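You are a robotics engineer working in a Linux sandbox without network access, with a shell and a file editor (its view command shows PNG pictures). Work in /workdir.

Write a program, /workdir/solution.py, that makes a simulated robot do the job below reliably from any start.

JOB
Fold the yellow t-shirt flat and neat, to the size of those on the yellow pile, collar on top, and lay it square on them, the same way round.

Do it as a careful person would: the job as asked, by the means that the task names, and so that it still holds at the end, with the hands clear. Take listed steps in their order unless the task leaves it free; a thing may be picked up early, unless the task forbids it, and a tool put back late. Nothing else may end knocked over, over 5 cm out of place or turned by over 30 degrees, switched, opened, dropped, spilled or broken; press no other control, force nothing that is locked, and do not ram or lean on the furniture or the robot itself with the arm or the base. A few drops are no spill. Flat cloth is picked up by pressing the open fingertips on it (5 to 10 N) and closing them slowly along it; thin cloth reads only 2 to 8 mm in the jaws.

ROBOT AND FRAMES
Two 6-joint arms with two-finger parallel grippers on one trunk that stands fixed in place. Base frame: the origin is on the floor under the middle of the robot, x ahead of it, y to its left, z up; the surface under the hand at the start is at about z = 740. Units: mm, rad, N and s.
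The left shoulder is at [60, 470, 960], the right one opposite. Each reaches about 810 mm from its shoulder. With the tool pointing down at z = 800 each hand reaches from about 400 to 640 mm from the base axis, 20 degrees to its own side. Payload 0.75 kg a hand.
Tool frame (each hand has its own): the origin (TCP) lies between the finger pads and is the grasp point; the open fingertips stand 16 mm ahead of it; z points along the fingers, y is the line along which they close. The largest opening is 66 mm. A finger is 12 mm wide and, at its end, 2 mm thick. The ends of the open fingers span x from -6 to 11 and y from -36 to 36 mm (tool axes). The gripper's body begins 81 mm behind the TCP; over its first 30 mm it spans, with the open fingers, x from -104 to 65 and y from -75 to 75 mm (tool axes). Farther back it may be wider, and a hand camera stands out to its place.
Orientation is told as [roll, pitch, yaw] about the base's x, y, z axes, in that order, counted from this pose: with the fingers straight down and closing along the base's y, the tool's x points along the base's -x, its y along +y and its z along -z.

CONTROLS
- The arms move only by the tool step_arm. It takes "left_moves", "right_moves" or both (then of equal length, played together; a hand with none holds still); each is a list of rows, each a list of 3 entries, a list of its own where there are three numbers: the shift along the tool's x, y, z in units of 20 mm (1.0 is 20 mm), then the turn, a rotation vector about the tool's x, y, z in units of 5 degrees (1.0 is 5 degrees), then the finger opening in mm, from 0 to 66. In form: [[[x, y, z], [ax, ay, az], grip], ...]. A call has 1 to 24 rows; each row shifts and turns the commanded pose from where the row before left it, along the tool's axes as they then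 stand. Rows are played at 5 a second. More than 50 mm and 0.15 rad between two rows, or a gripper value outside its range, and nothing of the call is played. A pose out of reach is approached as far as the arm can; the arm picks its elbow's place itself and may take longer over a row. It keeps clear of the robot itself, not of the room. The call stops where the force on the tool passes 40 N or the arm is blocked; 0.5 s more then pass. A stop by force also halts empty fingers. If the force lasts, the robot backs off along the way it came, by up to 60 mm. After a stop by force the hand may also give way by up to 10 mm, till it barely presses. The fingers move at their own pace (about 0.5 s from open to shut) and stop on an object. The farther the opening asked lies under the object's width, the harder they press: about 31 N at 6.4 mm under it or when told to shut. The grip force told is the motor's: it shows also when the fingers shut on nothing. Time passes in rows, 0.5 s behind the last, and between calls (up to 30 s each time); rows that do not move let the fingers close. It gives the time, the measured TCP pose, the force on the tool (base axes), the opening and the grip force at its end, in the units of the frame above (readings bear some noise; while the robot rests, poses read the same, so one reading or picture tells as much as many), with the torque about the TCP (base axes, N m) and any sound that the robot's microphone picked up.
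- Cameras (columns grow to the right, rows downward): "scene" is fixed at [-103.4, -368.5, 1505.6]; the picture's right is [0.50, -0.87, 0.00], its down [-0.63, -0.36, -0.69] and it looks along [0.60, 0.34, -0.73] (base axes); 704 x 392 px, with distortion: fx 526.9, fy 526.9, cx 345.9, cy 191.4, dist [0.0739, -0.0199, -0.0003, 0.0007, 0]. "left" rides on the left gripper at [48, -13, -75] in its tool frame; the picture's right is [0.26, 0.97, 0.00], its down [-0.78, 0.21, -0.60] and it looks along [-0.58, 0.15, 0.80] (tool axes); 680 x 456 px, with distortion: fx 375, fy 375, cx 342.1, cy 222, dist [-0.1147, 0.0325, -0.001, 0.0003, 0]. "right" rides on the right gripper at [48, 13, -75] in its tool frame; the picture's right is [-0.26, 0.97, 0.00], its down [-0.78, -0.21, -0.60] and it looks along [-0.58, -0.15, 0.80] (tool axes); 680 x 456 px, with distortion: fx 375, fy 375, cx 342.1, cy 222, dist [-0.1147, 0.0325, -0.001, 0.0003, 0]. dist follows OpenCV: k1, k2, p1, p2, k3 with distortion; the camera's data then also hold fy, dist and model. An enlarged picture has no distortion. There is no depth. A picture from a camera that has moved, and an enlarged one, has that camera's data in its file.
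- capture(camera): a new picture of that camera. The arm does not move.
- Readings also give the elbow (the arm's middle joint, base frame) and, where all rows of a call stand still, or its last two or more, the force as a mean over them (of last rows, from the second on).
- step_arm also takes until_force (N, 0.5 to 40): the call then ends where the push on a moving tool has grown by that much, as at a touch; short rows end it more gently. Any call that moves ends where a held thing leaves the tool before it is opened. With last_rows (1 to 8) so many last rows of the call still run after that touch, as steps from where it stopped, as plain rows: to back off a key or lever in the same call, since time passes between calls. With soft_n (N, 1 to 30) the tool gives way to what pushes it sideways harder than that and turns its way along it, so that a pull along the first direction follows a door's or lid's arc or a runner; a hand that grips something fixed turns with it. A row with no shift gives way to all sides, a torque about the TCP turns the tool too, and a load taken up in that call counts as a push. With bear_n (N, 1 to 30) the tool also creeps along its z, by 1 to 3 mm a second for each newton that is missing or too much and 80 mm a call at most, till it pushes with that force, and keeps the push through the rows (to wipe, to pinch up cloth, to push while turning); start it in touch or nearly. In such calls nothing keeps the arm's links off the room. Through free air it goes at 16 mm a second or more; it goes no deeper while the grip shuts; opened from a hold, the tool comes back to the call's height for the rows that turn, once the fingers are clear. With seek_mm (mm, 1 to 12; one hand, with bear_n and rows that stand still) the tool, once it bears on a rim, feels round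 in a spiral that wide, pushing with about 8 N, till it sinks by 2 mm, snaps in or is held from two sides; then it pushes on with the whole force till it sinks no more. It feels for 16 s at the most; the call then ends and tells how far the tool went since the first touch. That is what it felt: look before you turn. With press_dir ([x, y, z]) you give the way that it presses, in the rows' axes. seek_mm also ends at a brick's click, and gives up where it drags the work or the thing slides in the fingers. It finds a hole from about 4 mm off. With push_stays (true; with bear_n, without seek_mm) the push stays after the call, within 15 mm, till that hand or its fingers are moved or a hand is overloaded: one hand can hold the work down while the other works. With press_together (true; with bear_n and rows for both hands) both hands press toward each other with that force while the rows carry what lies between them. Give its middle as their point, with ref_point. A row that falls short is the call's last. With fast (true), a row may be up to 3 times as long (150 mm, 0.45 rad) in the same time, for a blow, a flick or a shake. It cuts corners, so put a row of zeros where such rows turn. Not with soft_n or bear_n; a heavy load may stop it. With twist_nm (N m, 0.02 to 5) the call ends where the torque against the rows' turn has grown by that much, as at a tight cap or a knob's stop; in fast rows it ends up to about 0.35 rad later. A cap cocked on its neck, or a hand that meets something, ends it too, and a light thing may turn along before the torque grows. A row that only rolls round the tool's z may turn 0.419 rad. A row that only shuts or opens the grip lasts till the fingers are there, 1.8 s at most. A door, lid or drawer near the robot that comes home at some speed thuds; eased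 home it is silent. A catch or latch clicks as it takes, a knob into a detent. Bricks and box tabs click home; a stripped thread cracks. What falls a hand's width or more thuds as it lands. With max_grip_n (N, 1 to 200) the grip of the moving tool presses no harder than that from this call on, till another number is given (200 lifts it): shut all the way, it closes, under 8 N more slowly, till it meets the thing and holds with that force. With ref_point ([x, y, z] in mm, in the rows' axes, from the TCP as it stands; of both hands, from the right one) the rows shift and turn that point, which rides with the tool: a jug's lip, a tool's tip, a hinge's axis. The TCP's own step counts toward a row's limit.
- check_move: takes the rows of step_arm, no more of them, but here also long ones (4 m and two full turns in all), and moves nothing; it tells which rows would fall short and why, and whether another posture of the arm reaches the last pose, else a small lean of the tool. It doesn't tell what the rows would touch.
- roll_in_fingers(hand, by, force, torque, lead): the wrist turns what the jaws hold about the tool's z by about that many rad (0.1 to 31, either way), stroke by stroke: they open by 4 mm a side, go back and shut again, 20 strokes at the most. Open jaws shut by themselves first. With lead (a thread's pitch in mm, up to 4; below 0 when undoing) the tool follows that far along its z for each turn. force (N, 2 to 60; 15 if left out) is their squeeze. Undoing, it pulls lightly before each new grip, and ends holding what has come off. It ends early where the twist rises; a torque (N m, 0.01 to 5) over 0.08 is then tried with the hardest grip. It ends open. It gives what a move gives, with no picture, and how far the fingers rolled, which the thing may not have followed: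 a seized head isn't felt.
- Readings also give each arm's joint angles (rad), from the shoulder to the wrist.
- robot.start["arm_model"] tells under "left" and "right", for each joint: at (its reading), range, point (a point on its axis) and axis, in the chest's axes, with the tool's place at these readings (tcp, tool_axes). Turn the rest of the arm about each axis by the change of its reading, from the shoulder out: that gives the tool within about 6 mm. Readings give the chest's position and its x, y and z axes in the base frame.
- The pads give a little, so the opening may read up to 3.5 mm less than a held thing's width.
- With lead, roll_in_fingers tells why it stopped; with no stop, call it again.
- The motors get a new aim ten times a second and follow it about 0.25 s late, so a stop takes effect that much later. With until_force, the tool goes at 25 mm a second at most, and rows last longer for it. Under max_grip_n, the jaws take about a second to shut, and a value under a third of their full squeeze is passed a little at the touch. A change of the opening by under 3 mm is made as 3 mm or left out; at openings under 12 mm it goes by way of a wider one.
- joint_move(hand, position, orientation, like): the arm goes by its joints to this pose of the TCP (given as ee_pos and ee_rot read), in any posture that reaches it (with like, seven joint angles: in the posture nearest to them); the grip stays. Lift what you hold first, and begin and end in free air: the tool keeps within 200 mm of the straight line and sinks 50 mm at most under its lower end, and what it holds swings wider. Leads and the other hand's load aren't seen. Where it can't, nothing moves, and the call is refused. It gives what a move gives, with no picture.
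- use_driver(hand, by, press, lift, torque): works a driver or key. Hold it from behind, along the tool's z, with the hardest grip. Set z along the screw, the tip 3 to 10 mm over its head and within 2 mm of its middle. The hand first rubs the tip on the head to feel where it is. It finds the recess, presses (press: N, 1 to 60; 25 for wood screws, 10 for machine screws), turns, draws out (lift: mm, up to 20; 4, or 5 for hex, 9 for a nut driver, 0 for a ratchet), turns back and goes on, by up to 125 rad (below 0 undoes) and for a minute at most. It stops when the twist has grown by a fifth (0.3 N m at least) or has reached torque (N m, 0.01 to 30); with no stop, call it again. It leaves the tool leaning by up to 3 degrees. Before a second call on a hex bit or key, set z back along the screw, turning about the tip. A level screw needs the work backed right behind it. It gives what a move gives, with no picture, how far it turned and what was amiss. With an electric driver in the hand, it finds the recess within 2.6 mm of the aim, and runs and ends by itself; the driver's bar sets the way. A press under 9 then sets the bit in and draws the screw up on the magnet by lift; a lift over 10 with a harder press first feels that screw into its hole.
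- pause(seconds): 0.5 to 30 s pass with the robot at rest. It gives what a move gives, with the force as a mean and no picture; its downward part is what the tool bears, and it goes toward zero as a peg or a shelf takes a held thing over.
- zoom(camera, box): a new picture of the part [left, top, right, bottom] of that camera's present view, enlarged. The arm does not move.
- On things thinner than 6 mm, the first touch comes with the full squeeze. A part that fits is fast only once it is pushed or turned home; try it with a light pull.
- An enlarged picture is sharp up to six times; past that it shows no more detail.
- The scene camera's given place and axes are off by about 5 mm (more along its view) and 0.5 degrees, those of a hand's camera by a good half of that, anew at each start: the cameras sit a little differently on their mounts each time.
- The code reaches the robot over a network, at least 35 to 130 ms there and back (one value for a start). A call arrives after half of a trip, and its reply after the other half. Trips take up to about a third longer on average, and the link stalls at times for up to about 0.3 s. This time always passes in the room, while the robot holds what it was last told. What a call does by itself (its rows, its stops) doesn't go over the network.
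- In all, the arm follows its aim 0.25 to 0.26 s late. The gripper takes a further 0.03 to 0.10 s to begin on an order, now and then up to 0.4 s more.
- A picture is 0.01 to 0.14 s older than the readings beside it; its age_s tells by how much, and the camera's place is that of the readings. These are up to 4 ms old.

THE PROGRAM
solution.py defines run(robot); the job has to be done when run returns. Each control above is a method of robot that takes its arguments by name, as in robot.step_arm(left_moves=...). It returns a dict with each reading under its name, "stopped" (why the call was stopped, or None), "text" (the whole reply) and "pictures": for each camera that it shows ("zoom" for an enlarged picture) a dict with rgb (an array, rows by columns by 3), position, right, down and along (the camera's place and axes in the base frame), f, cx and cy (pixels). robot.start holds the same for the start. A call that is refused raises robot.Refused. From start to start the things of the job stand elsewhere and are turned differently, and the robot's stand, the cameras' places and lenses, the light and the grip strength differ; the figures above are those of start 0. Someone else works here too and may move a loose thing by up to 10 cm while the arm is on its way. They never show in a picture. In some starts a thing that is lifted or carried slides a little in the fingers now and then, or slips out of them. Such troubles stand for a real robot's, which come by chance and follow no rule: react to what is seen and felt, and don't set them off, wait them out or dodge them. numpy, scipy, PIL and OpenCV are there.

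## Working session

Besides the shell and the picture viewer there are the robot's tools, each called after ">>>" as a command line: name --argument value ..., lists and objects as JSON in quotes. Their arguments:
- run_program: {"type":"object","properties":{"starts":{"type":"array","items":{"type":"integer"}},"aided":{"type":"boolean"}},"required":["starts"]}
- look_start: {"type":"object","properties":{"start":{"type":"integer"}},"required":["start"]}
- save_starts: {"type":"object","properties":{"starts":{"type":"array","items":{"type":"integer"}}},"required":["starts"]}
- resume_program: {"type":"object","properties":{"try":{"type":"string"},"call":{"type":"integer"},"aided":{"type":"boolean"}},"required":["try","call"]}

Start 0 reads:
t: 0.0
left_ee_pos: [350.9, 27.5, 964.4]
left_ee_rot: [0.014, 0.009, -0.005]
left_force: [0.3, 0.2, 0.9]
left_torque: [0.0, 0.0, 0.02]
left_gripper_width: 65.9
left_finger_force: 0.0
left_joint angles: [0.99, 0.67, 0.0, 0.88, 0.0, 1.609, 0.984]
left_elbow: [187.9, 274.8, 1158.2]
right_ee_pos: [427.7, -349.7, 1003.9]
right_ee_rot: [-0.004, 0.014, 0.0]
right_force: [-1.0, 0.4, -0.1]
right_torque: [-0.02, -0.02, -0.01]
right_gripper_width: 65.9
right_finger_force: 0.0
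right_joint angles: [0.314, 0.115, 0.0, 1.614, 0.002, 1.426, 0.312]
right_elbow: [149.0, -441.0, 1250.8]
chest position: [0.0, 0.0, 960.1]
chest axes: [[1.0, 0.0, 0.0], [0.0, 1.0, 0.0], [0.0, 0.0, 1.0]]
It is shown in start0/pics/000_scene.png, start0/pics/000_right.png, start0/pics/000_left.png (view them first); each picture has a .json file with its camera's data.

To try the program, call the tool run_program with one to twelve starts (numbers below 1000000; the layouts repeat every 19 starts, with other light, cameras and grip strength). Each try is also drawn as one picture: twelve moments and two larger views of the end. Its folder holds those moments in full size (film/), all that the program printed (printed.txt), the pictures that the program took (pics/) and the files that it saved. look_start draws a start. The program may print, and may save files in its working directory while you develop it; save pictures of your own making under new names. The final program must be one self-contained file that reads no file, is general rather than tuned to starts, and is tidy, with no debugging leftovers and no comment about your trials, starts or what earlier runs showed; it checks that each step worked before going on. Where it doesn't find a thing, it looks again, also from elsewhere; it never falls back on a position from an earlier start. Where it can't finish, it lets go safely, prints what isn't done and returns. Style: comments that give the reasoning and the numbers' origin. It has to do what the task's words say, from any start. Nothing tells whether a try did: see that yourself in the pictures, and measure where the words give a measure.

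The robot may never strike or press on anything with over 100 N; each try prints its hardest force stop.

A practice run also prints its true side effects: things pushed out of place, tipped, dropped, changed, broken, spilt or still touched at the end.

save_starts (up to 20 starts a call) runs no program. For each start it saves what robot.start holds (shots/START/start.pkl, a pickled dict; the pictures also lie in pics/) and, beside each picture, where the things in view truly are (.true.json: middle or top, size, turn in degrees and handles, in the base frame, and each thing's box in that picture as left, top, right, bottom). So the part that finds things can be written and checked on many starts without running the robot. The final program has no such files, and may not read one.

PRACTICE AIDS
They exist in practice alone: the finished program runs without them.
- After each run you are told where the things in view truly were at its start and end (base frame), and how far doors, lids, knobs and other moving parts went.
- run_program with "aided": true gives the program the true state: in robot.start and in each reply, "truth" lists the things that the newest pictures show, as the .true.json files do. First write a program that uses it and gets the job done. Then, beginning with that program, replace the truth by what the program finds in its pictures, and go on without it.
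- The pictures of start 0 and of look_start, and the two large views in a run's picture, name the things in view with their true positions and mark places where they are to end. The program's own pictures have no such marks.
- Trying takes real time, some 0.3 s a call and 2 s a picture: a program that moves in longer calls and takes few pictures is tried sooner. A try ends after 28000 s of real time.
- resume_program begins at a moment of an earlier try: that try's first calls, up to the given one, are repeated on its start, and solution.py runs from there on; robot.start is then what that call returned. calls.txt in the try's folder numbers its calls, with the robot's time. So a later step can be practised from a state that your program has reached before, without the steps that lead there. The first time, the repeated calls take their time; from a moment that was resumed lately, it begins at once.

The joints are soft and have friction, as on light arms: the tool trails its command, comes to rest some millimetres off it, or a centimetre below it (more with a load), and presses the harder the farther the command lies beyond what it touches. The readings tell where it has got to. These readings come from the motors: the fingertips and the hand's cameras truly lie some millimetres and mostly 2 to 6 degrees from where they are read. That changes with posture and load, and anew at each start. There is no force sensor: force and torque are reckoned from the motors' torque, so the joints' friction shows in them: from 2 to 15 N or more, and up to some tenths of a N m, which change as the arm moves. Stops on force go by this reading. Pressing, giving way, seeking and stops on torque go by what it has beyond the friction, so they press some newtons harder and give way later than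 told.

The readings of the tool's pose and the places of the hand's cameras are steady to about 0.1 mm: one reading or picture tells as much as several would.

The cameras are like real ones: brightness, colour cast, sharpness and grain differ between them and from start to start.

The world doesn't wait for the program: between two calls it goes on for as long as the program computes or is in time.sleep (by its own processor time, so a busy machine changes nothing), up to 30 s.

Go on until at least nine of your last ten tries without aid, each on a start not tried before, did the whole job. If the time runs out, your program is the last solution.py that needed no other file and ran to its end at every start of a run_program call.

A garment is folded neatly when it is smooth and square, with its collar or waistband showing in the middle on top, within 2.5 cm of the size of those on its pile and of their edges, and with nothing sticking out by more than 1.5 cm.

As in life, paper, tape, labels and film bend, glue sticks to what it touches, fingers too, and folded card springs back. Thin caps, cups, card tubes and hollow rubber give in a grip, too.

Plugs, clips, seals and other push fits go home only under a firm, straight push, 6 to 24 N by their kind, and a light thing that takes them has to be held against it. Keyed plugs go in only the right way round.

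```bash
cd /workdir; ls -laR . | head -50; cat start0/pics/*.json; nproc; free -g; python3 -c "import cv2,scipy,numpy;print(cv2.__version__,scipy.__version__,numpy.__version__)"; pip list 2>/dev/null
```

```text
.:
total 16
drwxr-xr-x  4 agent agent 4096 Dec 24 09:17 .
drwxr-xr-x 22 root  root  4096 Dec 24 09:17 ..
drwxr-xr-x  2 agent agent 4096 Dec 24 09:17 pics
drwxr-xr-x  3 agent agent 4096 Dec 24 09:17 start0

./pics:
total 8
drwxr-xr-x 2 agent agent 4096 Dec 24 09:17 .
drwxr-xr-x 4 agent agent 4096 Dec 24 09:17 ..

./start0:
total 12
drwxr-xr-x 3 agent agent 4096 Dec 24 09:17 .
drwxr-xr-x 4 agent agent 4096 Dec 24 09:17 ..
drwxr-xr-x 2 agent agent 4096 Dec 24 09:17 pics

./start0/pics:
total 884
drwxr-xr-x 2 agent agent   4096 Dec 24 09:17 .
drwxr-xr-x 3 agent agent   4096 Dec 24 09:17 ..
-rw-r--r-- 1 agent agent    270 Jan  1  1970 000_left.json
-rw-r--r-- 1 agent agent 295178 Jan  1  1970 000_left.png
-rw-r--r-- 1 agent agent    277 Jan  1  1970 000_right.json
-rw-r--r-- 1 agent agent 282434 Jan  1  1970 000_right.png
-rw-r--r-- 1 agent agent    277 Jan  1  1970 000_scene.json
-rw-r--r-- 1 agent agent 301064 Jan  1  1970 000_scene.png
{"position": [303.4, 14.7, 1038.7], "right": [-0.2533, 0.9672, 0.0175], "down": [0.7816, 0.194, 0.5929], "along": [0.57, 0.1638, -0.8051], "f": 375.0, "cx": 342.1, "cy": 222.0, "fy": 375.0, "dist": [-0.1147, 0.0325, -0.001, 0.0003, 0], "model": "radial", "age_s": 0.114}{"position": [380.5, -336.5, 1078.8], "right": [0.2534, 0.9674, -0.0055], "down": [0.7846, -0.2022, 0.5862], "along": [0.5659, -0.1528, -0.8102], "f": 375.0, "cx": 342.1, "cy": 222.0, "fy": 375.0, "dist": [-0.1147, 0.0325, -0.001, 0.0003, 0], "model": "radial", "age_s": 0.113}{"position": [-103.4, -368.5, 1505.6], "right": [0.4961, -0.8683, 0.0], "down": [-0.6298, -0.3598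, -0.6883], "along": [0.5977, 0.3415, -0.7254], "f": 526.9, "cx": 345.9, "cy": 191.4, "fy": 526.9, "dist": [0.0739, -0.0199, -0.0003, 0.0007, 0], "model": "radial", "age_s": 0.116}2
               total        used        free      shared  buff/cache   available
Mem:               3           0           3           0           0           3
Swap:              0           0           0
4.12.0 1.16.1 2.3.5
```

View /workdir/start0/pics/000_scene.png

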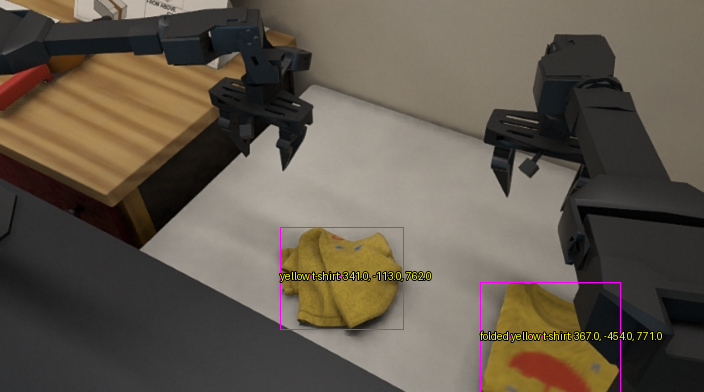

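View /workdir/start0/pics/000_left.png

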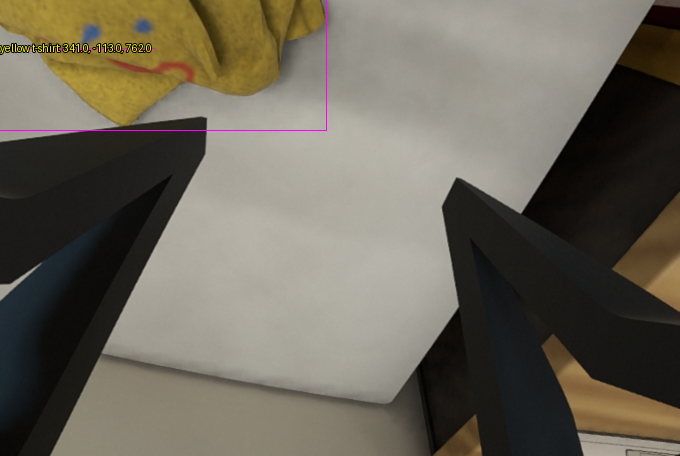

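View /workdir/start0/pics/000_right.png

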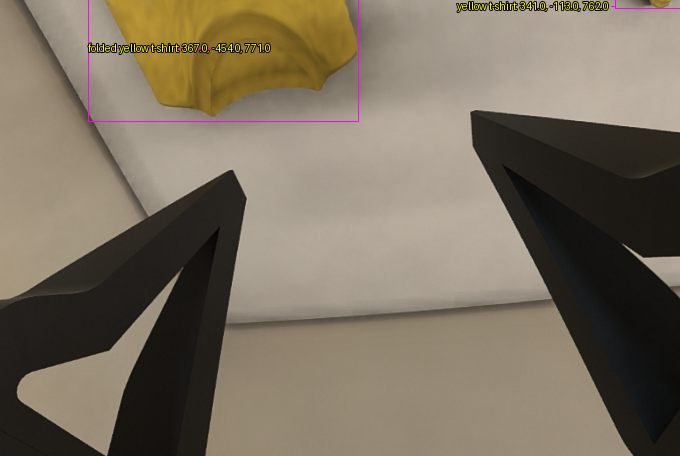

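>>> save_starts --starts '[0,1,2,3,4,5,6,7,8,9,10,11,12,13,14,15,16,17,18,19]'

```text
shots/0: start.pkl, pics/000_scene.true.json, pics/000_right.true.json, pics/000_left.true.json
shots/1: start.pkl, pics/000_scene.true.json, pics/000_right.true.json, pics/000_left.true.json
shots/2: start.pkl, pics/000_scene.true.json, pics/000_right.true.json, pics/000_left.true.json
shots/3: start.pkl, pics/000_scene.true.json, pics/000_right.true.json, pics/000_left.true.json
shots/4: start.pkl, pics/000_scene.true.json, pics/000_right.true.json, pics/000_left.true.json
shots/5: start.pkl, pics/000_scene.true.json, pics/000_right.true.json, pics/000_left.true.json
shots/6: start.pkl, pics/000_scene.true.json, pics/000_right.true.json, pics/000_left.true.json
shots/7: start.pkl, pics/000_scene.true.json, pics/000_right.true.json, pics/000_left.true.json
shots/8: start.pkl, pics/000_scene.true.json, pics/000_right.true.json, pics/000_left.true.json
shots/9: start.pkl, pics/000_scene.true.json, pics/000_right.true.json, pics/000_left.true.json
shots/10: start.pkl, pics/000_scene.true.json, pics/000_right.true.json, pics/000_left.true.json
shots/11: start.pkl, pics/000_scene.true.json, pics/000_right.true.json, pics/000_left.true.json
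shots/12: start.pkl, pics/000_scene.true.json, pics/000_right.true.json, pics/000_left.true.json
shots/13: start.pkl, pics/000_scene.true.json, pics/000_right.true.json, pics/000_left.true.json
shots/14: start.pkl, pics/000_scene.true.json, pics/000_right.true.json, pics/000_left.true.json
shots/15: start.pkl, pics/000_scene.true.json, pics/000_right.true.json, pics/000_left.true.json
shots/16: start.pkl, pics/000_scene.true.json, pics/000_right.true.json, pics/000_left.true.json
shots/17: start.pkl, pics/000_scene.true.json, pics/000_right.true.json, pics/000_left.true.json
shots/18: start.pkl, pics/000_scene.true.json, pics/000_right.true.json, pics/000_left.true.json
shots/19: start.pkl, pics/000_scene.true.json, pics/000_right.true.json, pics/000_left.true.json
```

>>> look_start --start 1

```text
t: 0.0
left_ee_pos: [347.8, 54.8, 1017.1]
left_ee_rot: [0.014, 0.012, -0.005]
left_force: [0.7, -0.5, 0.0]
left_torque: [0.02, 0.01, 0.02]
left_gripper_width: 66.0
left_finger_force: 0.0
left_joint angles: [0.963, 0.565, 0.0, 0.887, 0.002, 1.707, 0.958]
left_elbow: [179.9, 297.0, 1181.0]
right_ee_pos: [459.8, -302.9, 992.9]
right_ee_rot: [-0.005, 0.016, 0.002]
right_force: [-0.1, 1.0, 0.1]
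right_torque: [-0.04, -0.02, 0.01]
right_gripper_width: 66.0
right_finger_force: 0.1
right_joint angles: [0.396, 0.278, 0.0, 1.428, 0.002, 1.454, 0.393]
right_elbow: [189.0, -415.9, 1232.0]
chest position: [-0.1, 0.1, 959.9]
chest axes: [[1.0, 0.0, 0.0], [0.0, 1.0, 0.0], [0.0, 0.0, 1.0]]
pictures: runs/002_start1/pics/000_scene.png, runs/002_start1/pics/000_right.png, runs/002_start1/pics/000_left.png
```

```bash
cd /workdir; cat shots/0/pics/*.true.json; echo; for i in $(seq 0 19); do echo $i; cat shots/$i/pics/000_scene.true.json; echo; done; python3 -c "
import pickle
d=pickle.load(open('shots/0/start.pkl','rb'))
for k,v in d.items():
    if k!='pictures': print(k,v)
print({k:(v if k!='rgb' else v.shape) for k,v in d['pictures']['scene'].items()})
import cv2,numpy as np
ims=[cv2.imread(f'shots/{i}/pics/000_scene.png') for i in range(20)]
print([i.shape for i in ims])
ims=[cv2.putText(cv2.resize(m,(640,356)),str(i),(10,30),0,1,(0,0,255),2) for i,m in enumerate(ims)]
cv2.imwrite('pics/m0.png',np.vstack([np.hstack(ims[r*3:r*3+3]) for r in range(3)]))
ims.append(ims[0])
cv2.imwrite('pics/m1.png',np.vstack([np.hstack(ims[r*3:r*3+3]) for r in range(3,7)]))
"
```

```text
{"time_s": 0.0, "things": [{"name": "yellow t-shirt", "centre": [341.0, -113.0, 762.0], "corners": [[451.0, -123.0, 750.0], [332.0, 15.0, 745.0], [232.0, -88.0, 755.0], [309.0, -203.0, 757.0]], "top_z": 805.0, "own_corners": [[285.0, -116.0, 743.0], [347.0, -109.0, 742.0], [348.0, -183.0, 741.0], [342.0, 10.0, 742.0]], "lies_open": 0.22, "neck": [396.0, -97.0, 742.0], "box": [-14, -28, 326, 130]}, {"name": "folded yellow t-shirt", "centre": [367.0, -454.0, 771.0], "size": [189.0, 229.0, 21.0], "yaw": -87.0, "tilt": 0, "foot_top_z": [761.0, 782.0]}]}{"time_s": 0.0, "things": [{"name": "yellow t-shirt", "centre":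 [341.0, -113.0, 762.0], "corners": [[451.0, -123.0, 750.0], [332.0, 15.0, 745.0], [232.0, -88.0, 755.0], [309.0, -203.0, 757.0]], "top_z": 805.0, "own_corners": [[285.0, -116.0, 743.0], [347.0, -109.0, 742.0], [348.0, -183.0, 741.0], [342.0, 10.0, 742.0]], "lies_open": 0.22, "neck": [396.0, -97.0, 742.0], "box": [615, -18, 682, 8]}, {"name": "folded yellow t-shirt", "centre": [367.0, -454.0, 771.0], "size": [189.0, 229.0, 21.0], "yaw": -87.0, "tilt": 0, "foot_top_z": [761.0, 782.0], "box": [88, -28, 358, 121]}]}{"time_s": 0.0, "things": [{"name": "yellow t-shirt", "centre": [341.0, -113.0, 762.0], "corners": [[451.0, -123.0, 750.0], [332.0, 15.0, 745.0], [232.0, -88.0, 755.0], [309.0, -203.0, 757.0]], "top_z": 805.0, "own_corners": [[285.0, -116.0, 743.0], [347.0, -109.0, 742.0], [348.0, -183.0, 741.0], [342.0, 10.0, 742.0]], "lies_open": 0.22, "neck": [396.0, -97.0, 742.0], "box": [280, 227, 403, 329]}, {"name": "folded yellow t-shirt", "centre": [367.0, -454.0, 771.0], "size": [189.0, 229.0, 21.0], "yaw": -87.0, "tilt": 0, "foot_top_z": [761.0, 782.0], "box": [480, 282, 620, 396]}]}
0
{"time_s": 0.0, "things": [{"name": "yellow t-shirt", "centre": [341.0, -113.0, 762.0], "corners": [[451.0, -123.0, 750.0], [332.0, 15.0, 745.0], [232.0, -88.0, 755.0], [309.0, -203.0, 757.0]], "top_z": 805.0, "own_corners": [[285.0, -116.0, 743.0], [347.0, -109.0, 742.0], [348.0, -183.0, 741.0], [342.0, 10.0, 742.0]], "lies_open": 0.22, "neck": [396.0, -97.0, 742.0], "box": [280, 227, 403, 329]}, {"name": "folded yellow t-shirt", "centre": [367.0, -454.0, 771.0], "size": [189.0, 229.0, 21.0], "yaw": -87.0, "tilt": 0, "foot_top_z": [761.0, 782.0], "box": [480, 282, 620, 396]}]}
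1
{"time_s": 0.0, "things": [{"name": "yellow t-shirt", "centre": [435.0, -70.0, 762.0], "corners": [[541.0, -37.0, 750.0], [377.0, 45.0, 745.0], [325.0, -90.0, 755.0], [440.0, -165.0, 757.0]], "top_z": 805.0, "own_corners": [[385.0, -95.0, 743.0], [439.0, -64.0, 742.0], [469.0, -131.0, 741.0], [389.0, 44.0, 741.0]], "lies_open": 0.22, "neck": [480.0, -34.0, 742.0], "box": [285, 271, 433, 393]}, {"name": "folded yellow t-shirt", "centre": [511.0, -392.0, 771.0], "size": [189.0, 229.0, 21.0], "yaw": -117.0, "tilt": 0, "foot_top_z": [761.0, 782.0]}, {"name": "folded yellow t-shirt", "centre": [504.0, -394.0, 750.0], "size": [189.0, 229.0, 21.0], "yaw": -120.0, "tilt": 0, "foot_top_z": [738.0, 762.0]}]}
2
{"time_s": 0.0, "things": [{"name": "yellow t-shirt", "centre": [464.0, -106.0, 762.0], "corners": [[565.0, -60.0, 750.0], [393.0, 2.0, 745.0], [357.0, -138.0, 755.0], [481.0, -200.0, 756.0]], "top_z": 805.0, "own_corners": [[418.0, -136.0, 743.0], [467.0, -100.0, 742.0], [505.0, -163.0, 741.0], [404.0, 2.0, 742.0]], "lies_open": 0.22, "neck": [505.0, -65.0, 742.0], "box": [295, 267, 437, 358]}, {"name": "folded yellow t-shirt", "centre": [388.0, -379.0, 771.0], "size": [189.0, 229.0, 21.0], "yaw": -84.0, "tilt": 0, "foot_top_z": [761.0, 782.0], "box": [465, 336, 602, 396]}]}
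3
{"time_s": 0.0, "things": [{"name": "yellow t-shirt", "centre": [363.0, -165.0, 762.0], "corners": [[450.0, -96.0, 750.0], [269.0, -78.0, 745.0], [267.0, -222.0, 755.0], [402.0, -252.0, 756.0]], "top_z": 805.0, "own_corners": [[325.0, -205.0, 743.0], [365.0, -158.0, 742.0], [417.0, -210.0, 741.0], [280.0, -75.0, 742.0]], "lies_open": 0.22, "neck": [393.0, -115.0, 742.0], "box": [287, 249, 428, 379]}, {"name": "folded yellow t-shirt", "centre": [459.0, -454.0, 771.0], "size": [189.0, 229.0, 21.0], "yaw": -123.0, "tilt": 0, "foot_top_z": [761.0, 782.0], "box": [43, 254, 235, 396]}, {"name": "folded yellow t-shirt", "centre": [452.0, -456.0, 750.0], "size": [189.0, 229.0, 21.0], "yaw": -126.0, "tilt": 0, "foot_top_z": [738.0, 762.0], "box": [159, 257, 238, 394]}]}
4
{"time_s": 0.0, "things": [{"name": "yellow t-shirt", "centre": [336.0, -91.0, 762.0], "corners": [[447.0, -88.0, 750.0], [311.0, 35.0, 745.0], [225.0, -81.0, 755.0], [316.0, -184.0, 757.0]], "top_z": 805.0, "own_corners": [[282.0, -102.0, 743.0], [342.0, -87.0, 742.0], [353.0, -159.0, 741.0], [322.0, 31.0, 742.0]], "lies_open": 0.22, "neck": [389.0, -69.0, 742.0], "box": [248, 246, 375, 343]}, {"name": "folded yellow t-shirt", "centre": [343.0, -504.0, 771.0], "size": [189.0, 229.0, 21.0], "yaw": -70.0, "tilt": 0, "foot_top_z": [761.0, 782.0], "box": [505, 324, 594, 396]}, {"name": "folded yellow t-shirt", "centre": [346.0, -510.0, 750.0], "size": [189.0, 229.0, 21.0], "yaw": -72.0, "tilt": 0, "foot_top_z": [738.0, 762.0]}]}
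5
{"time_s": 0.0, "things": [{"name": "yellow t-shirt", "centre": [458.0, -106.0, 762.0], "corners": [[546.0, -38.0, 751.0], [364.0, -18.0, 746.0], [362.0, -163.0, 755.0], [496.0, -193.0, 757.0]], "top_z": 805.0, "own_corners": [[420.0, -146.0, 743.0], [460.0, -99.0, 742.0], [512.0, -152.0, 741.0], [375.0, -15.0, 742.0]], "lies_open": 0.22, "neck": [488.0, -57.0, 742.0], "box": [260, 292, 415, 393]}, {"name": "folded yellow t-shirt", "centre": [522.0, -367.0, 771.0], "size": [189.0, 229.0, 21.0], "yaw": -103.0, "tilt": 0, "foot_top_z": [761.0, 782.0], "box": [69, 347, 219, 396]}, {"name": "folded yellow t-shirt", "centre": [518.0, -378.0, 750.0], "size": [189.0, 229.0, 21.0], "yaw": -106.0, "tilt": 0, "foot_top_z": [738.0, 762.0], "box": [211, 365, 220, 394]}]}
6
{"time_s": 0.0, "things": [{"name": "yellow t-shirt", "centre": [345.0, -165.0, 762.0], "corners": [[429.0, -93.0, 750.0], [247.0, -81.0, 746.0], [250.0, -225.0, 755.0], [386.0, -250.0, 756.0]], "top_z": 805.0, "own_corners": [[308.0, -206.0, 743.0], [346.0, -158.0, 742.0], [400.0, -208.0, 741.0], [258.0, -77.0, 742.0]], "lies_open": 0.22, "neck": [372.0, -114.0, 742.0], "box": [234, 271, 400, 390]}, {"name": "folded yellow t-shirt", "centre": [487.0, -441.0, 771.0], "size": [189.0, 229.0, 21.0], "yaw": -118.0, "tilt": 0, "foot_top_z": [761.0, 782.0], "box": [30, 225, 197, 311]}, {"name": "folded yellow t-shirt", "centre": [480.0, -443.0, 750.0], "size": [189.0, 229.0, 21.0], "yaw": -120.0, "tilt": 0, "foot_top_z": [738.0, 762.0], "box": [46, 235, 203, 318]}]}
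7
{"time_s": 0.0, "things": [{"name": "yellow t-shirt", "centre": [384.0, -96.0, 762.0], "corners": [[486.0, -53.0, 750.0], [315.0, 13.0, 745.0], [276.0, -126.0, 755.0], [398.0, -190.0, 756.0]], "top_z": 805.0, "own_corners": [[337.0, -125.0, 743.0], [387.0, -90.0, 742.0], [424.0, -154.0, 741.0], [327.0, 13.0, 742.0]], "lies_open": 0.22, "neck": [425.0, -56.0, 742.0], "box": [348, 235, 487, 366]}, {"name": "folded yellow t-shirt", "centre": [462.0, -498.0, 771.0], "size": [189.0, 229.0, 21.0], "yaw": -109.0, "tilt": 0, "foot_top_z": [761.0, 782.0]}, {"name": "folded yellow t-shirt", "centre": [457.0, -504.0, 750.0], "size": [189.0, 229.0, 21.0], "yaw": -112.0, "tilt": 0, "foot_top_z": [738.0, 762.0]}]}
8
{"time_s": 0.0, "things": [{"name": "yellow t-shirt", "centre": [367.0, -153.0, 762.0], "corners": [[478.0, -160.0, 750.0], [355.0, -25.0, 746.0], [257.0, -131.0, 755.0], [338.0, -244.0, 757.0]], "top_z": 805.0, "own_corners": [[312.0, -158.0, 743.0], [373.0, -149.0, 742.0], [377.0, -223.0, 741.0], [365.0, -30.0, 742.0]], "lies_open": 0.22, "neck": [422.0, -136.0, 742.0], "box": [293, 231, 418, 340]}, {"name": "folded yellow t-shirt", "centre": [360.0, -464.0, 771.0], "size": [189.0, 229.0, 21.0], "yaw": -116.0, "tilt": 0, "foot_top_z": [761.0, 782.0], "box": [441, 369, 474, 394]}, {"name": "folded yellow t-shirt", "centre": [353.0, -466.0, 750.0], "size": [189.0, 229.0, 21.0], "yaw": -119.0, "tilt": 0, "foot_top_z": [738.0, 762.0], "box": [439, 384, 445, 393]}]}
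9
{"time_s": 0.0, "things": [{"name": "yellow t-shirt", "centre": [301.0, -127.0, 762.0], "corners": [[399.0, -74.0, 750.0], [223.0, -24.0, 746.0], [196.0, -166.0, 755.0], [323.0, -219.0, 757.0]], "top_z": 805.0, "own_corners": [[256.0, -160.0, 743.0], [304.0, -120.0, 742.0], [345.0, -181.0, 741.0], [234.0, -23.0, 742.0]], "lies_open": 0.22, "neck": [339.0, -83.0, 742.0], "box": [295, 255, 437, 361]}, {"name": "folded yellow t-shirt", "centre": [369.0, -387.0, 771.0], "size": [189.0, 229.0, 21.0], "yaw": -79.0, "tilt": 0, "foot_top_z": [761.0, 782.0], "box": [485, 289, 646, 397]}]}
10
{"time_s": 0.0, "things": [{"name": "yellow t-shirt", "centre": [323.0, -136.0, 762.0], "corners": [[433.0, -147.0, 750.0], [314.0, -8.0, 745.0], [214.0, -111.0, 755.0], [291.0, -226.0, 756.0]], "top_z": 805.0, "own_corners": [[267.0, -139.0, 743.0], [329.0, -132.0, 742.0], [330.0, -206.0, 741.0], [325.0, -13.0, 742.0]], "lies_open": 0.22, "neck": [378.0, -121.0, 742.0], "box": [283, 263, 409, 344]}, {"name": "folded yellow t-shirt", "centre": [334.0, -489.0, 771.0], "size": [189.0, 229.0, 21.0], "yaw": -85.0, "tilt": 0, "foot_top_z": [761.0, 782.0], "box": [516, 307, 662, 397]}, {"name": "folded yellow t-shirt", "centre": [336.0, -495.0, 750.0], "size": [189.0, 229.0, 21.0], "yaw": -88.0, "tilt": 0, "foot_top_z": [738.0, 762.0], "box": [655, 356, 662, 395]}]}
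11
{"time_s": 0.0, "things": [{"name": "yellow t-shirt", "centre": [335.0, -106.0, 762.0], "corners": [[419.0, -34.0, 750.0], [237.0, -22.0, 745.0], [240.0, -166.0, 755.0], [376.0, -191.0, 757.0]], "top_z": 805.0, "own_corners": [[298.0, -147.0, 743.0], [336.0, -99.0, 742.0], [390.0, -149.0, 741.0], [248.0, -18.0, 741.0]], "lies_open": 0.21, "neck": [362.0, -55.0, 742.0], "box": [260, 268, 425, 393]}, {"name": "folded yellow t-shirt", "centre": [341.0, -536.0, 771.0], "size": [189.0, 229.0, 21.0], "yaw": -81.0, "tilt": 0, "foot_top_z": [761.0, 782.0], "box": [54, 166, 214, 251]}, {"name": "folded yellow t-shirt", "centre": [343.0, -539.0, 750.0], "size": [189.0, 229.0, 21.0], "yaw": -84.0, "tilt": 0, "foot_top_z": [738.0, 762.0], "box": [59, 195, 215, 259]}]}
12
{"time_s": 0.0, "things": [{"name": "yellow t-shirt", "centre": [363.0, -113.0, 762.0], "corners": [[473.0, -98.0, 751.0], [325.0, 10.0, 745.0], [251.0, -115.0, 755.0], [353.0, -208.0, 757.0]], "top_z": 805.0, "own_corners": [[310.0, -129.0, 743.0], [368.0, -108.0, 742.0], [387.0, -179.0, 741.0], [336.0, 7.0, 742.0]], "lies_open": 0.22, "neck": [414.0, -85.0, 742.0], "box": [245, 231, 371, 361]}, {"name": "folded yellow t-shirt", "centre": [346.0, -441.0, 771.0], "size": [189.0, 229.0, 21.0], "yaw": -59.0, "tilt": 0, "foot_top_z": [761.0, 782.0], "box": [361, 146, 480, 211]}, {"name": "folded yellow t-shirt", "centre": [348.0, -452.0, 750.0], "size": [189.0, 229.0, 21.0], "yaw": -62.0, "tilt": 0, "foot_top_z": [738.0, 762.0], "box": [363, 168, 480, 219]}]}
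13
{"time_s": 0.0, "things": [{"name": "yellow t-shirt", "centre": [472.0, -122.0, 762.0], "corners": [[568.0, -66.0, 750.0], [390.0, -22.0, 746.0], [369.0, -165.0, 755.0], [498.0, -213.0, 757.0]], "top_z": 805.0, "own_corners": [[429.0, -156.0, 743.0], [475.0, -115.0, 742.0], [519.0, -174.0, 741.0], [402.0, -21.0, 742.0]], "lies_open": 0.22, "neck": [508.0, -77.0, 742.0], "box": [323, 272, 490, 394]}, {"name": "folded yellow t-shirt", "centre": [529.0, -413.0, 771.0], "size": [189.0, 229.0, 21.0], "yaw": -101.0, "tilt": 0, "foot_top_z": [761.0, 782.0]}, {"name": "folded yellow t-shirt", "centre": [526.0, -425.0, 750.0], "size": [189.0, 229.0, 21.0], "yaw": -103.0, "tilt": 0, "foot_top_z": [738.0, 762.0]}]}
14
{"time_s": 0.0, "things": [{"name": "yellow t-shirt", "centre": [439.0, -24.0, 762.0], "corners": [[550.0, -24.0, 750.0], [418.0, 103.0, 745.0], [328.0, -10.0, 755.0], [416.0, -117.0, 757.0]], "top_z": 805.0, "own_corners": [[384.0, -33.0, 743.0], [444.0, -20.0, 742.0], [453.0, -93.0, 741.0], [429.0, 98.0, 742.0]], "lies_open": 0.22, "neck": [493.0, -3.0, 742.0], "box": [351, 275, 502, 389]}, {"name": "folded yellow t-shirt", "centre": [413.0, -460.0, 771.0], "size": [189.0, 229.0, 21.0], "yaw": -84.0, "tilt": 0, "foot_top_z": [761.0, 782.0]}, {"name": "folded yellow t-shirt", "centre": [415.0, -465.0, 750.0], "size": [189.0, 229.0, 21.0], "yaw": -86.0, "tilt": 0, "foot_top_z": [738.0, 762.0]}]}
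15
{"time_s": 0.0, "things": [{"name": "yellow t-shirt", "centre": [464.0, -120.0, 762.0], "corners": [[572.0, -93.0, 750.0], [413.0, -2.0, 745.0], [353.0, -133.0, 755.0], [464.0, -216.0, 756.0]], "top_z": 805.0, "own_corners": [[413.0, -142.0, 743.0], [469.0, -115.0, 742.0], [495.0, -183.0, 741.0], [425.0, -4.0, 742.0]], "lies_open": 0.22, "neck": [511.0, -87.0, 742.0], "box": [233, 261, 396, 393]}, {"name": "folded yellow t-shirt", "centre": [484.0, -454.0, 771.0], "size": [189.0, 229.0, 21.0], "yaw": -99.0, "tilt": 0, "foot_top_z": [761.0, 782.0], "box": [47, 176, 214, 293]}, {"name": "folded yellow t-shirt", "centre": [481.0, -468.0, 750.0], "size": [189.0, 229.0, 21.0], "yaw": -102.0, "tilt": 0, "foot_top_z": [738.0, 762.0], "box": [54, 223, 216, 298]}]}
16
{"time_s": 0.0, "things": [{"name": "yellow t-shirt", "centre": [316.0, -34.0, 762.0], "corners": [[421.0, 4.0, 750.0], [254.0, 79.0, 745.0], [207.0, -58.0, 755.0], [326.0, -129.0, 757.0]], "top_z": 805.0, "own_corners": [[268.0, -60.0, 743.0], [320.0, -28.0, 742.0], [353.0, -94.0, 741.0], [265.0, 78.0, 742.0]], "lies_open": 0.22, "neck": [360.0, 4.0, 742.0], "box": [256, 248, 382, 389]}, {"name": "folded yellow t-shirt", "centre": [408.0, -484.0, 771.0], "size": [189.0, 229.0, 21.0], "yaw": -86.0, "tilt": 0, "foot_top_z": [761.0, 782.0], "box": [388, 96, 514, 183]}, {"name": "folded yellow t-shirt", "centre": [410.0, -490.0, 750.0], "size": [189.0, 229.0, 21.0], "yaw": -88.0, "tilt": 0, "foot_top_z": [738.0, 762.0], "box": [391, 141, 516, 191]}]}
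17
{"time_s": 0.0, "things": [{"name": "yellow t-shirt", "centre": [407.0, -105.0, 762.0], "corners": [[517.0, -91.0, 751.0], [370.0, 18.0, 745.0], [295.0, -105.0, 755.0], [396.0, -200.0, 757.0]], "top_z": 805.0, "own_corners": [[354.0, -121.0, 743.0], [412.0, -100.0, 742.0], [430.0, -172.0, 741.0], [382.0, 15.0, 742.0]], "lies_open": 0.22, "neck": [458.0, -78.0, 742.0], "box": [273, 263, 424, 393]}, {"name": "folded yellow t-shirt", "centre": [495.0, -438.0, 771.0], "size": [189.0, 229.0, 21.0], "yaw": -99.0, "tilt": 0, "foot_top_z": [761.0, 782.0], "box": [16, 350, 167, 397]}, {"name": "folded yellow t-shirt", "centre": [492.0, -451.0, 750.0], "size": [189.0, 229.0, 21.0], "yaw": -102.0, "tilt": 0, "foot_top_z": [738.0, 762.0], "box": [159, 360, 169, 394]}]}
18
{"time_s": 0.0, "things": [{"name": "yellow t-shirt", "centre": [465.0, -30.0, 762.0], "corners": [[575.0, -44.0, 750.0], [462.0, 99.0, 745.0], [357.0, -1.0, 755.0], [430.0, -119.0, 756.0]], "top_z": 805.0, "own_corners": [[410.0, -31.0, 743.0], [472.0, -27.0, 742.0], [471.0, -100.0, 741.0], [472.0, 93.0, 742.0]], "lies_open": 0.22, "neck": [522.0, -17.0, 742.0], "box": [313, 274, 472, 394]}, {"name": "folded yellow t-shirt", "centre": [503.0, -366.0, 771.0], "size": [189.0, 229.0, 21.0], "yaw": -78.0, "tilt": 0, "foot_top_z": [761.0, 782.0], "box": [54, 259, 205, 396]}, {"name": "folded yellow t-shirt", "centre": [505.0, -368.0, 750.0], "size": [189.0, 229.0, 21.0], "yaw": -80.0, "tilt": 0, "foot_top_z": [738.0, 762.0], "box": [201, 268, 206, 314]}]}
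19
{"time_s": 0.0, "things": [{"name": "yellow t-shirt", "centre": [341.0, -113.0, 762.0], "corners": [[451.0, -123.0, 750.0], [332.0, 15.0, 745.0], [232.0, -88.0, 755.0], [309.0, -203.0, 757.0]], "top_z": 805.0, "own_corners": [[285.0, -116.0, 743.0], [347.0, -109.0, 742.0], [348.0, -183.0, 741.0], [342.0, 10.0, 742.0]], "lies_open": 0.22, "neck": [396.0, -97.0, 742.0], "box": [226, 254, 376, 376]}, {"name": "folded yellow t-shirt", "centre": [367.0, -454.0, 771.0], "size": [189.0, 229.0, 21.0], "yaw": -87.0, "tilt": 0, "foot_top_z": [761.0, 782.0], "box": [122, 159, 263, 241]}, {"name": "folded yellow t-shirt", "centre": [368.0, -461.0, 750.0], "size": [189.0, 229.0, 21.0], "yaw": -90.0, "tilt": 0, "foot_top_z": [738.0, 762.0], "box": [127, 199, 265, 248]}]}
stopped None
text t: 0.0
left_ee_pos: [350.9, 27.5, 964.4]
left_ee_rot: [0.014, 0.009, -0.005]
left_force: [0.3, 0.2, 0.9]
left_torque: [0.0, 0.0, 0.02]
left_gripper_width: 65.9
left_finger_force: 0.0
left_joint angles: [0.99, 0.67, 0.0, 0.88, 0.0, 1.609, 0.984]
left_elbow: [187.9, 274.8, 1158.2]
right_ee_pos: [427.7, -349.7, 1003.9]
right_ee_rot: [-0.004, 0.014, 0.0]
right_force: [-1.0, 0.4, -0.1]
right_torque: [-0.02, -0.02, -0.01]
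right_gripper_width: 65.9
right_finger_force: 0.0
right_joint angles: [0.314, 0.115, 0.0, 1.614, 0.002, 1.426, 0.312]
right_elbow: [149.0, -441.0, 1250.8]
chest position: [0.0, 0.0, 960.1]
chest axes: [[1.0, 0.0, 0.0], [0.0, 1.0, 0.0], [0.0, 0.0, 1.0]]
t 0.0
left_ee_pos [350.9, 27.5, 964.4]
left_ee_rot [0.014, 0.009, -0.005]
left_force [0.3, 0.2, 0.9]
left_torque [0.0, 0.0, 0.02]
left_gripper_width 65.9
left_finger_force 0.0
left_joint angles [0.99, 0.67, 0.0, 0.88, 0.0, 1.609, 0.984]
left_elbow [187.9, 274.8, 1158.2]
right_ee_pos [427.7, -349.7, 1003.9]
right_ee_rot [-0.004, 0.014, 0.0]
right_force [-1.0, 0.4, -0.1]
right_torque [-0.02, -0.02, -0.01]
right_gripper_width 65.9
right_finger_force 0.0
right_joint angles [0.314, 0.115, 0.0, 1.614, 0.002, 1.426, 0.312]
right_elbow [149.0, -441.0, 1250.8]
chest position [0.0, 0.0, 960.1]
chest axes [[1.0, 0.0, 0.0], [0.0, 1.0, 0.0], [0.0, 0.0, 1.0]]
arm_model {'left': {'at': [0.9896, 0.6709, 0.0, 0.87965, -0.00017, 1.60867, 0.98419], 'range': [[-3.05433, 3.05433], [-1.81514, 1.22173], [0.0, 0.0], [0.03491, 3.10669], [-3.05433, 3.05433], [-1.8326, 2.19911], [-3.05433, 3.05433]], 'point': [[60.0, 470.0, -48.0], [60.0, 470.0, 0.0], [60.0, 470.0, 0.0], [188.0, 275.1, 198.0], [297.8, 108.0, 202.0], [352.7, 24.5, 204.0], [351.7, 26.0, 99.3]], 'axis': [[0.0, 0.0, -1.0], [0.8358, 0.5491, 0.0], [0.0, 0.0, 0.0], [0.8358, 0.5491, 0.0], [-0.549, 0.8356, -0.0203], [0.8358, 0.5491, 0.0002], [0.0095, -0.0148, 0.9998]], 'slides': [False, False, False, False, False, False, False], 'tcp': [350.9, 27.4, 4.3], 'tool_axes': [[-1.0, 0.0045, 0.0087], [0.0046, 0.9999, 0.0148], [-0.0087, 0.0148, -0.9999]]}, 'right': {'at': [0.31486, 0.11502, 0.0, 1.61478, 0.00209, 1.42663, 0.31311], 'range': [[-3.05433, 3.05433], [-1.81514, 1.22173], [0.0, 0.0], [0.03491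, 3.10669], [-3.05433, 3.05433], [-1.8326, 2.19911], [-3.05433, 3.05433]], 'point': [[60.0, -470.0, -48.0], [60.0, -470.0, 0.0], [60.0, -470.0, 0.0], [149.0, -441.0, 291.2], [336.8, -379.9, 259.5], [430.6, -349.3, 243.7], [429.1, -349.6, 138.9]], 'axis': [[0.0, 0.0, 1.0], [-0.3096, 0.9509, 0.0], [0.0, 0.0, 0.0], [-0.3096, 0.9509, 0.0], [0.9389, 0.3057, -0.1584], [-0.3093, 0.951, 0.002], [-0.0148, -0.0027, -0.9999]], 'slides': [False, False, False, False, False, False, False], 'tcp': [427.8, -349.8, 43.9], 'tool_axes': [[-0.9999, -0.0005, 0.014], [-0.0005, 1.0, -0.0027], [-0.014, -0.0027, -0.9999]]}}
{'position': array([-103.4, -368.5, 1505.6]), 'right': array([ 0.4961, -0.8683,  0.    ]), 'down': array([-0.6298, -0.3598, -0.6883]), 'along': array([ 0.5977,  0.3415, -0.7254]), 'f': 526.9, 'cx': 345.9, 'cy': 191.4, 'fy': 526.9, 'dist': array([ 0.0739, -0.0199, -0.0003,  0.0007,  0.    ]), 'model': 'radial', 'age_s': 0.116, 'rgb': (392, 704, 3)}
[(392, 704, 3), (392, 704, 3), (392, 704, 3), (392, 704, 3), (392, 704, 3), (392, 704, 3), (392, 704, 3), (392, 704, 3), (392, 704, 3), (392, 704, 3), (392, 704, 3), (392, 704, 3), (392, 704, 3), (392, 704, 3), (392, 704, 3), (392, 704, 3), (392, 704, 3), (392, 704, 3), (392, 704, 3), (392, 704, 3)]
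```

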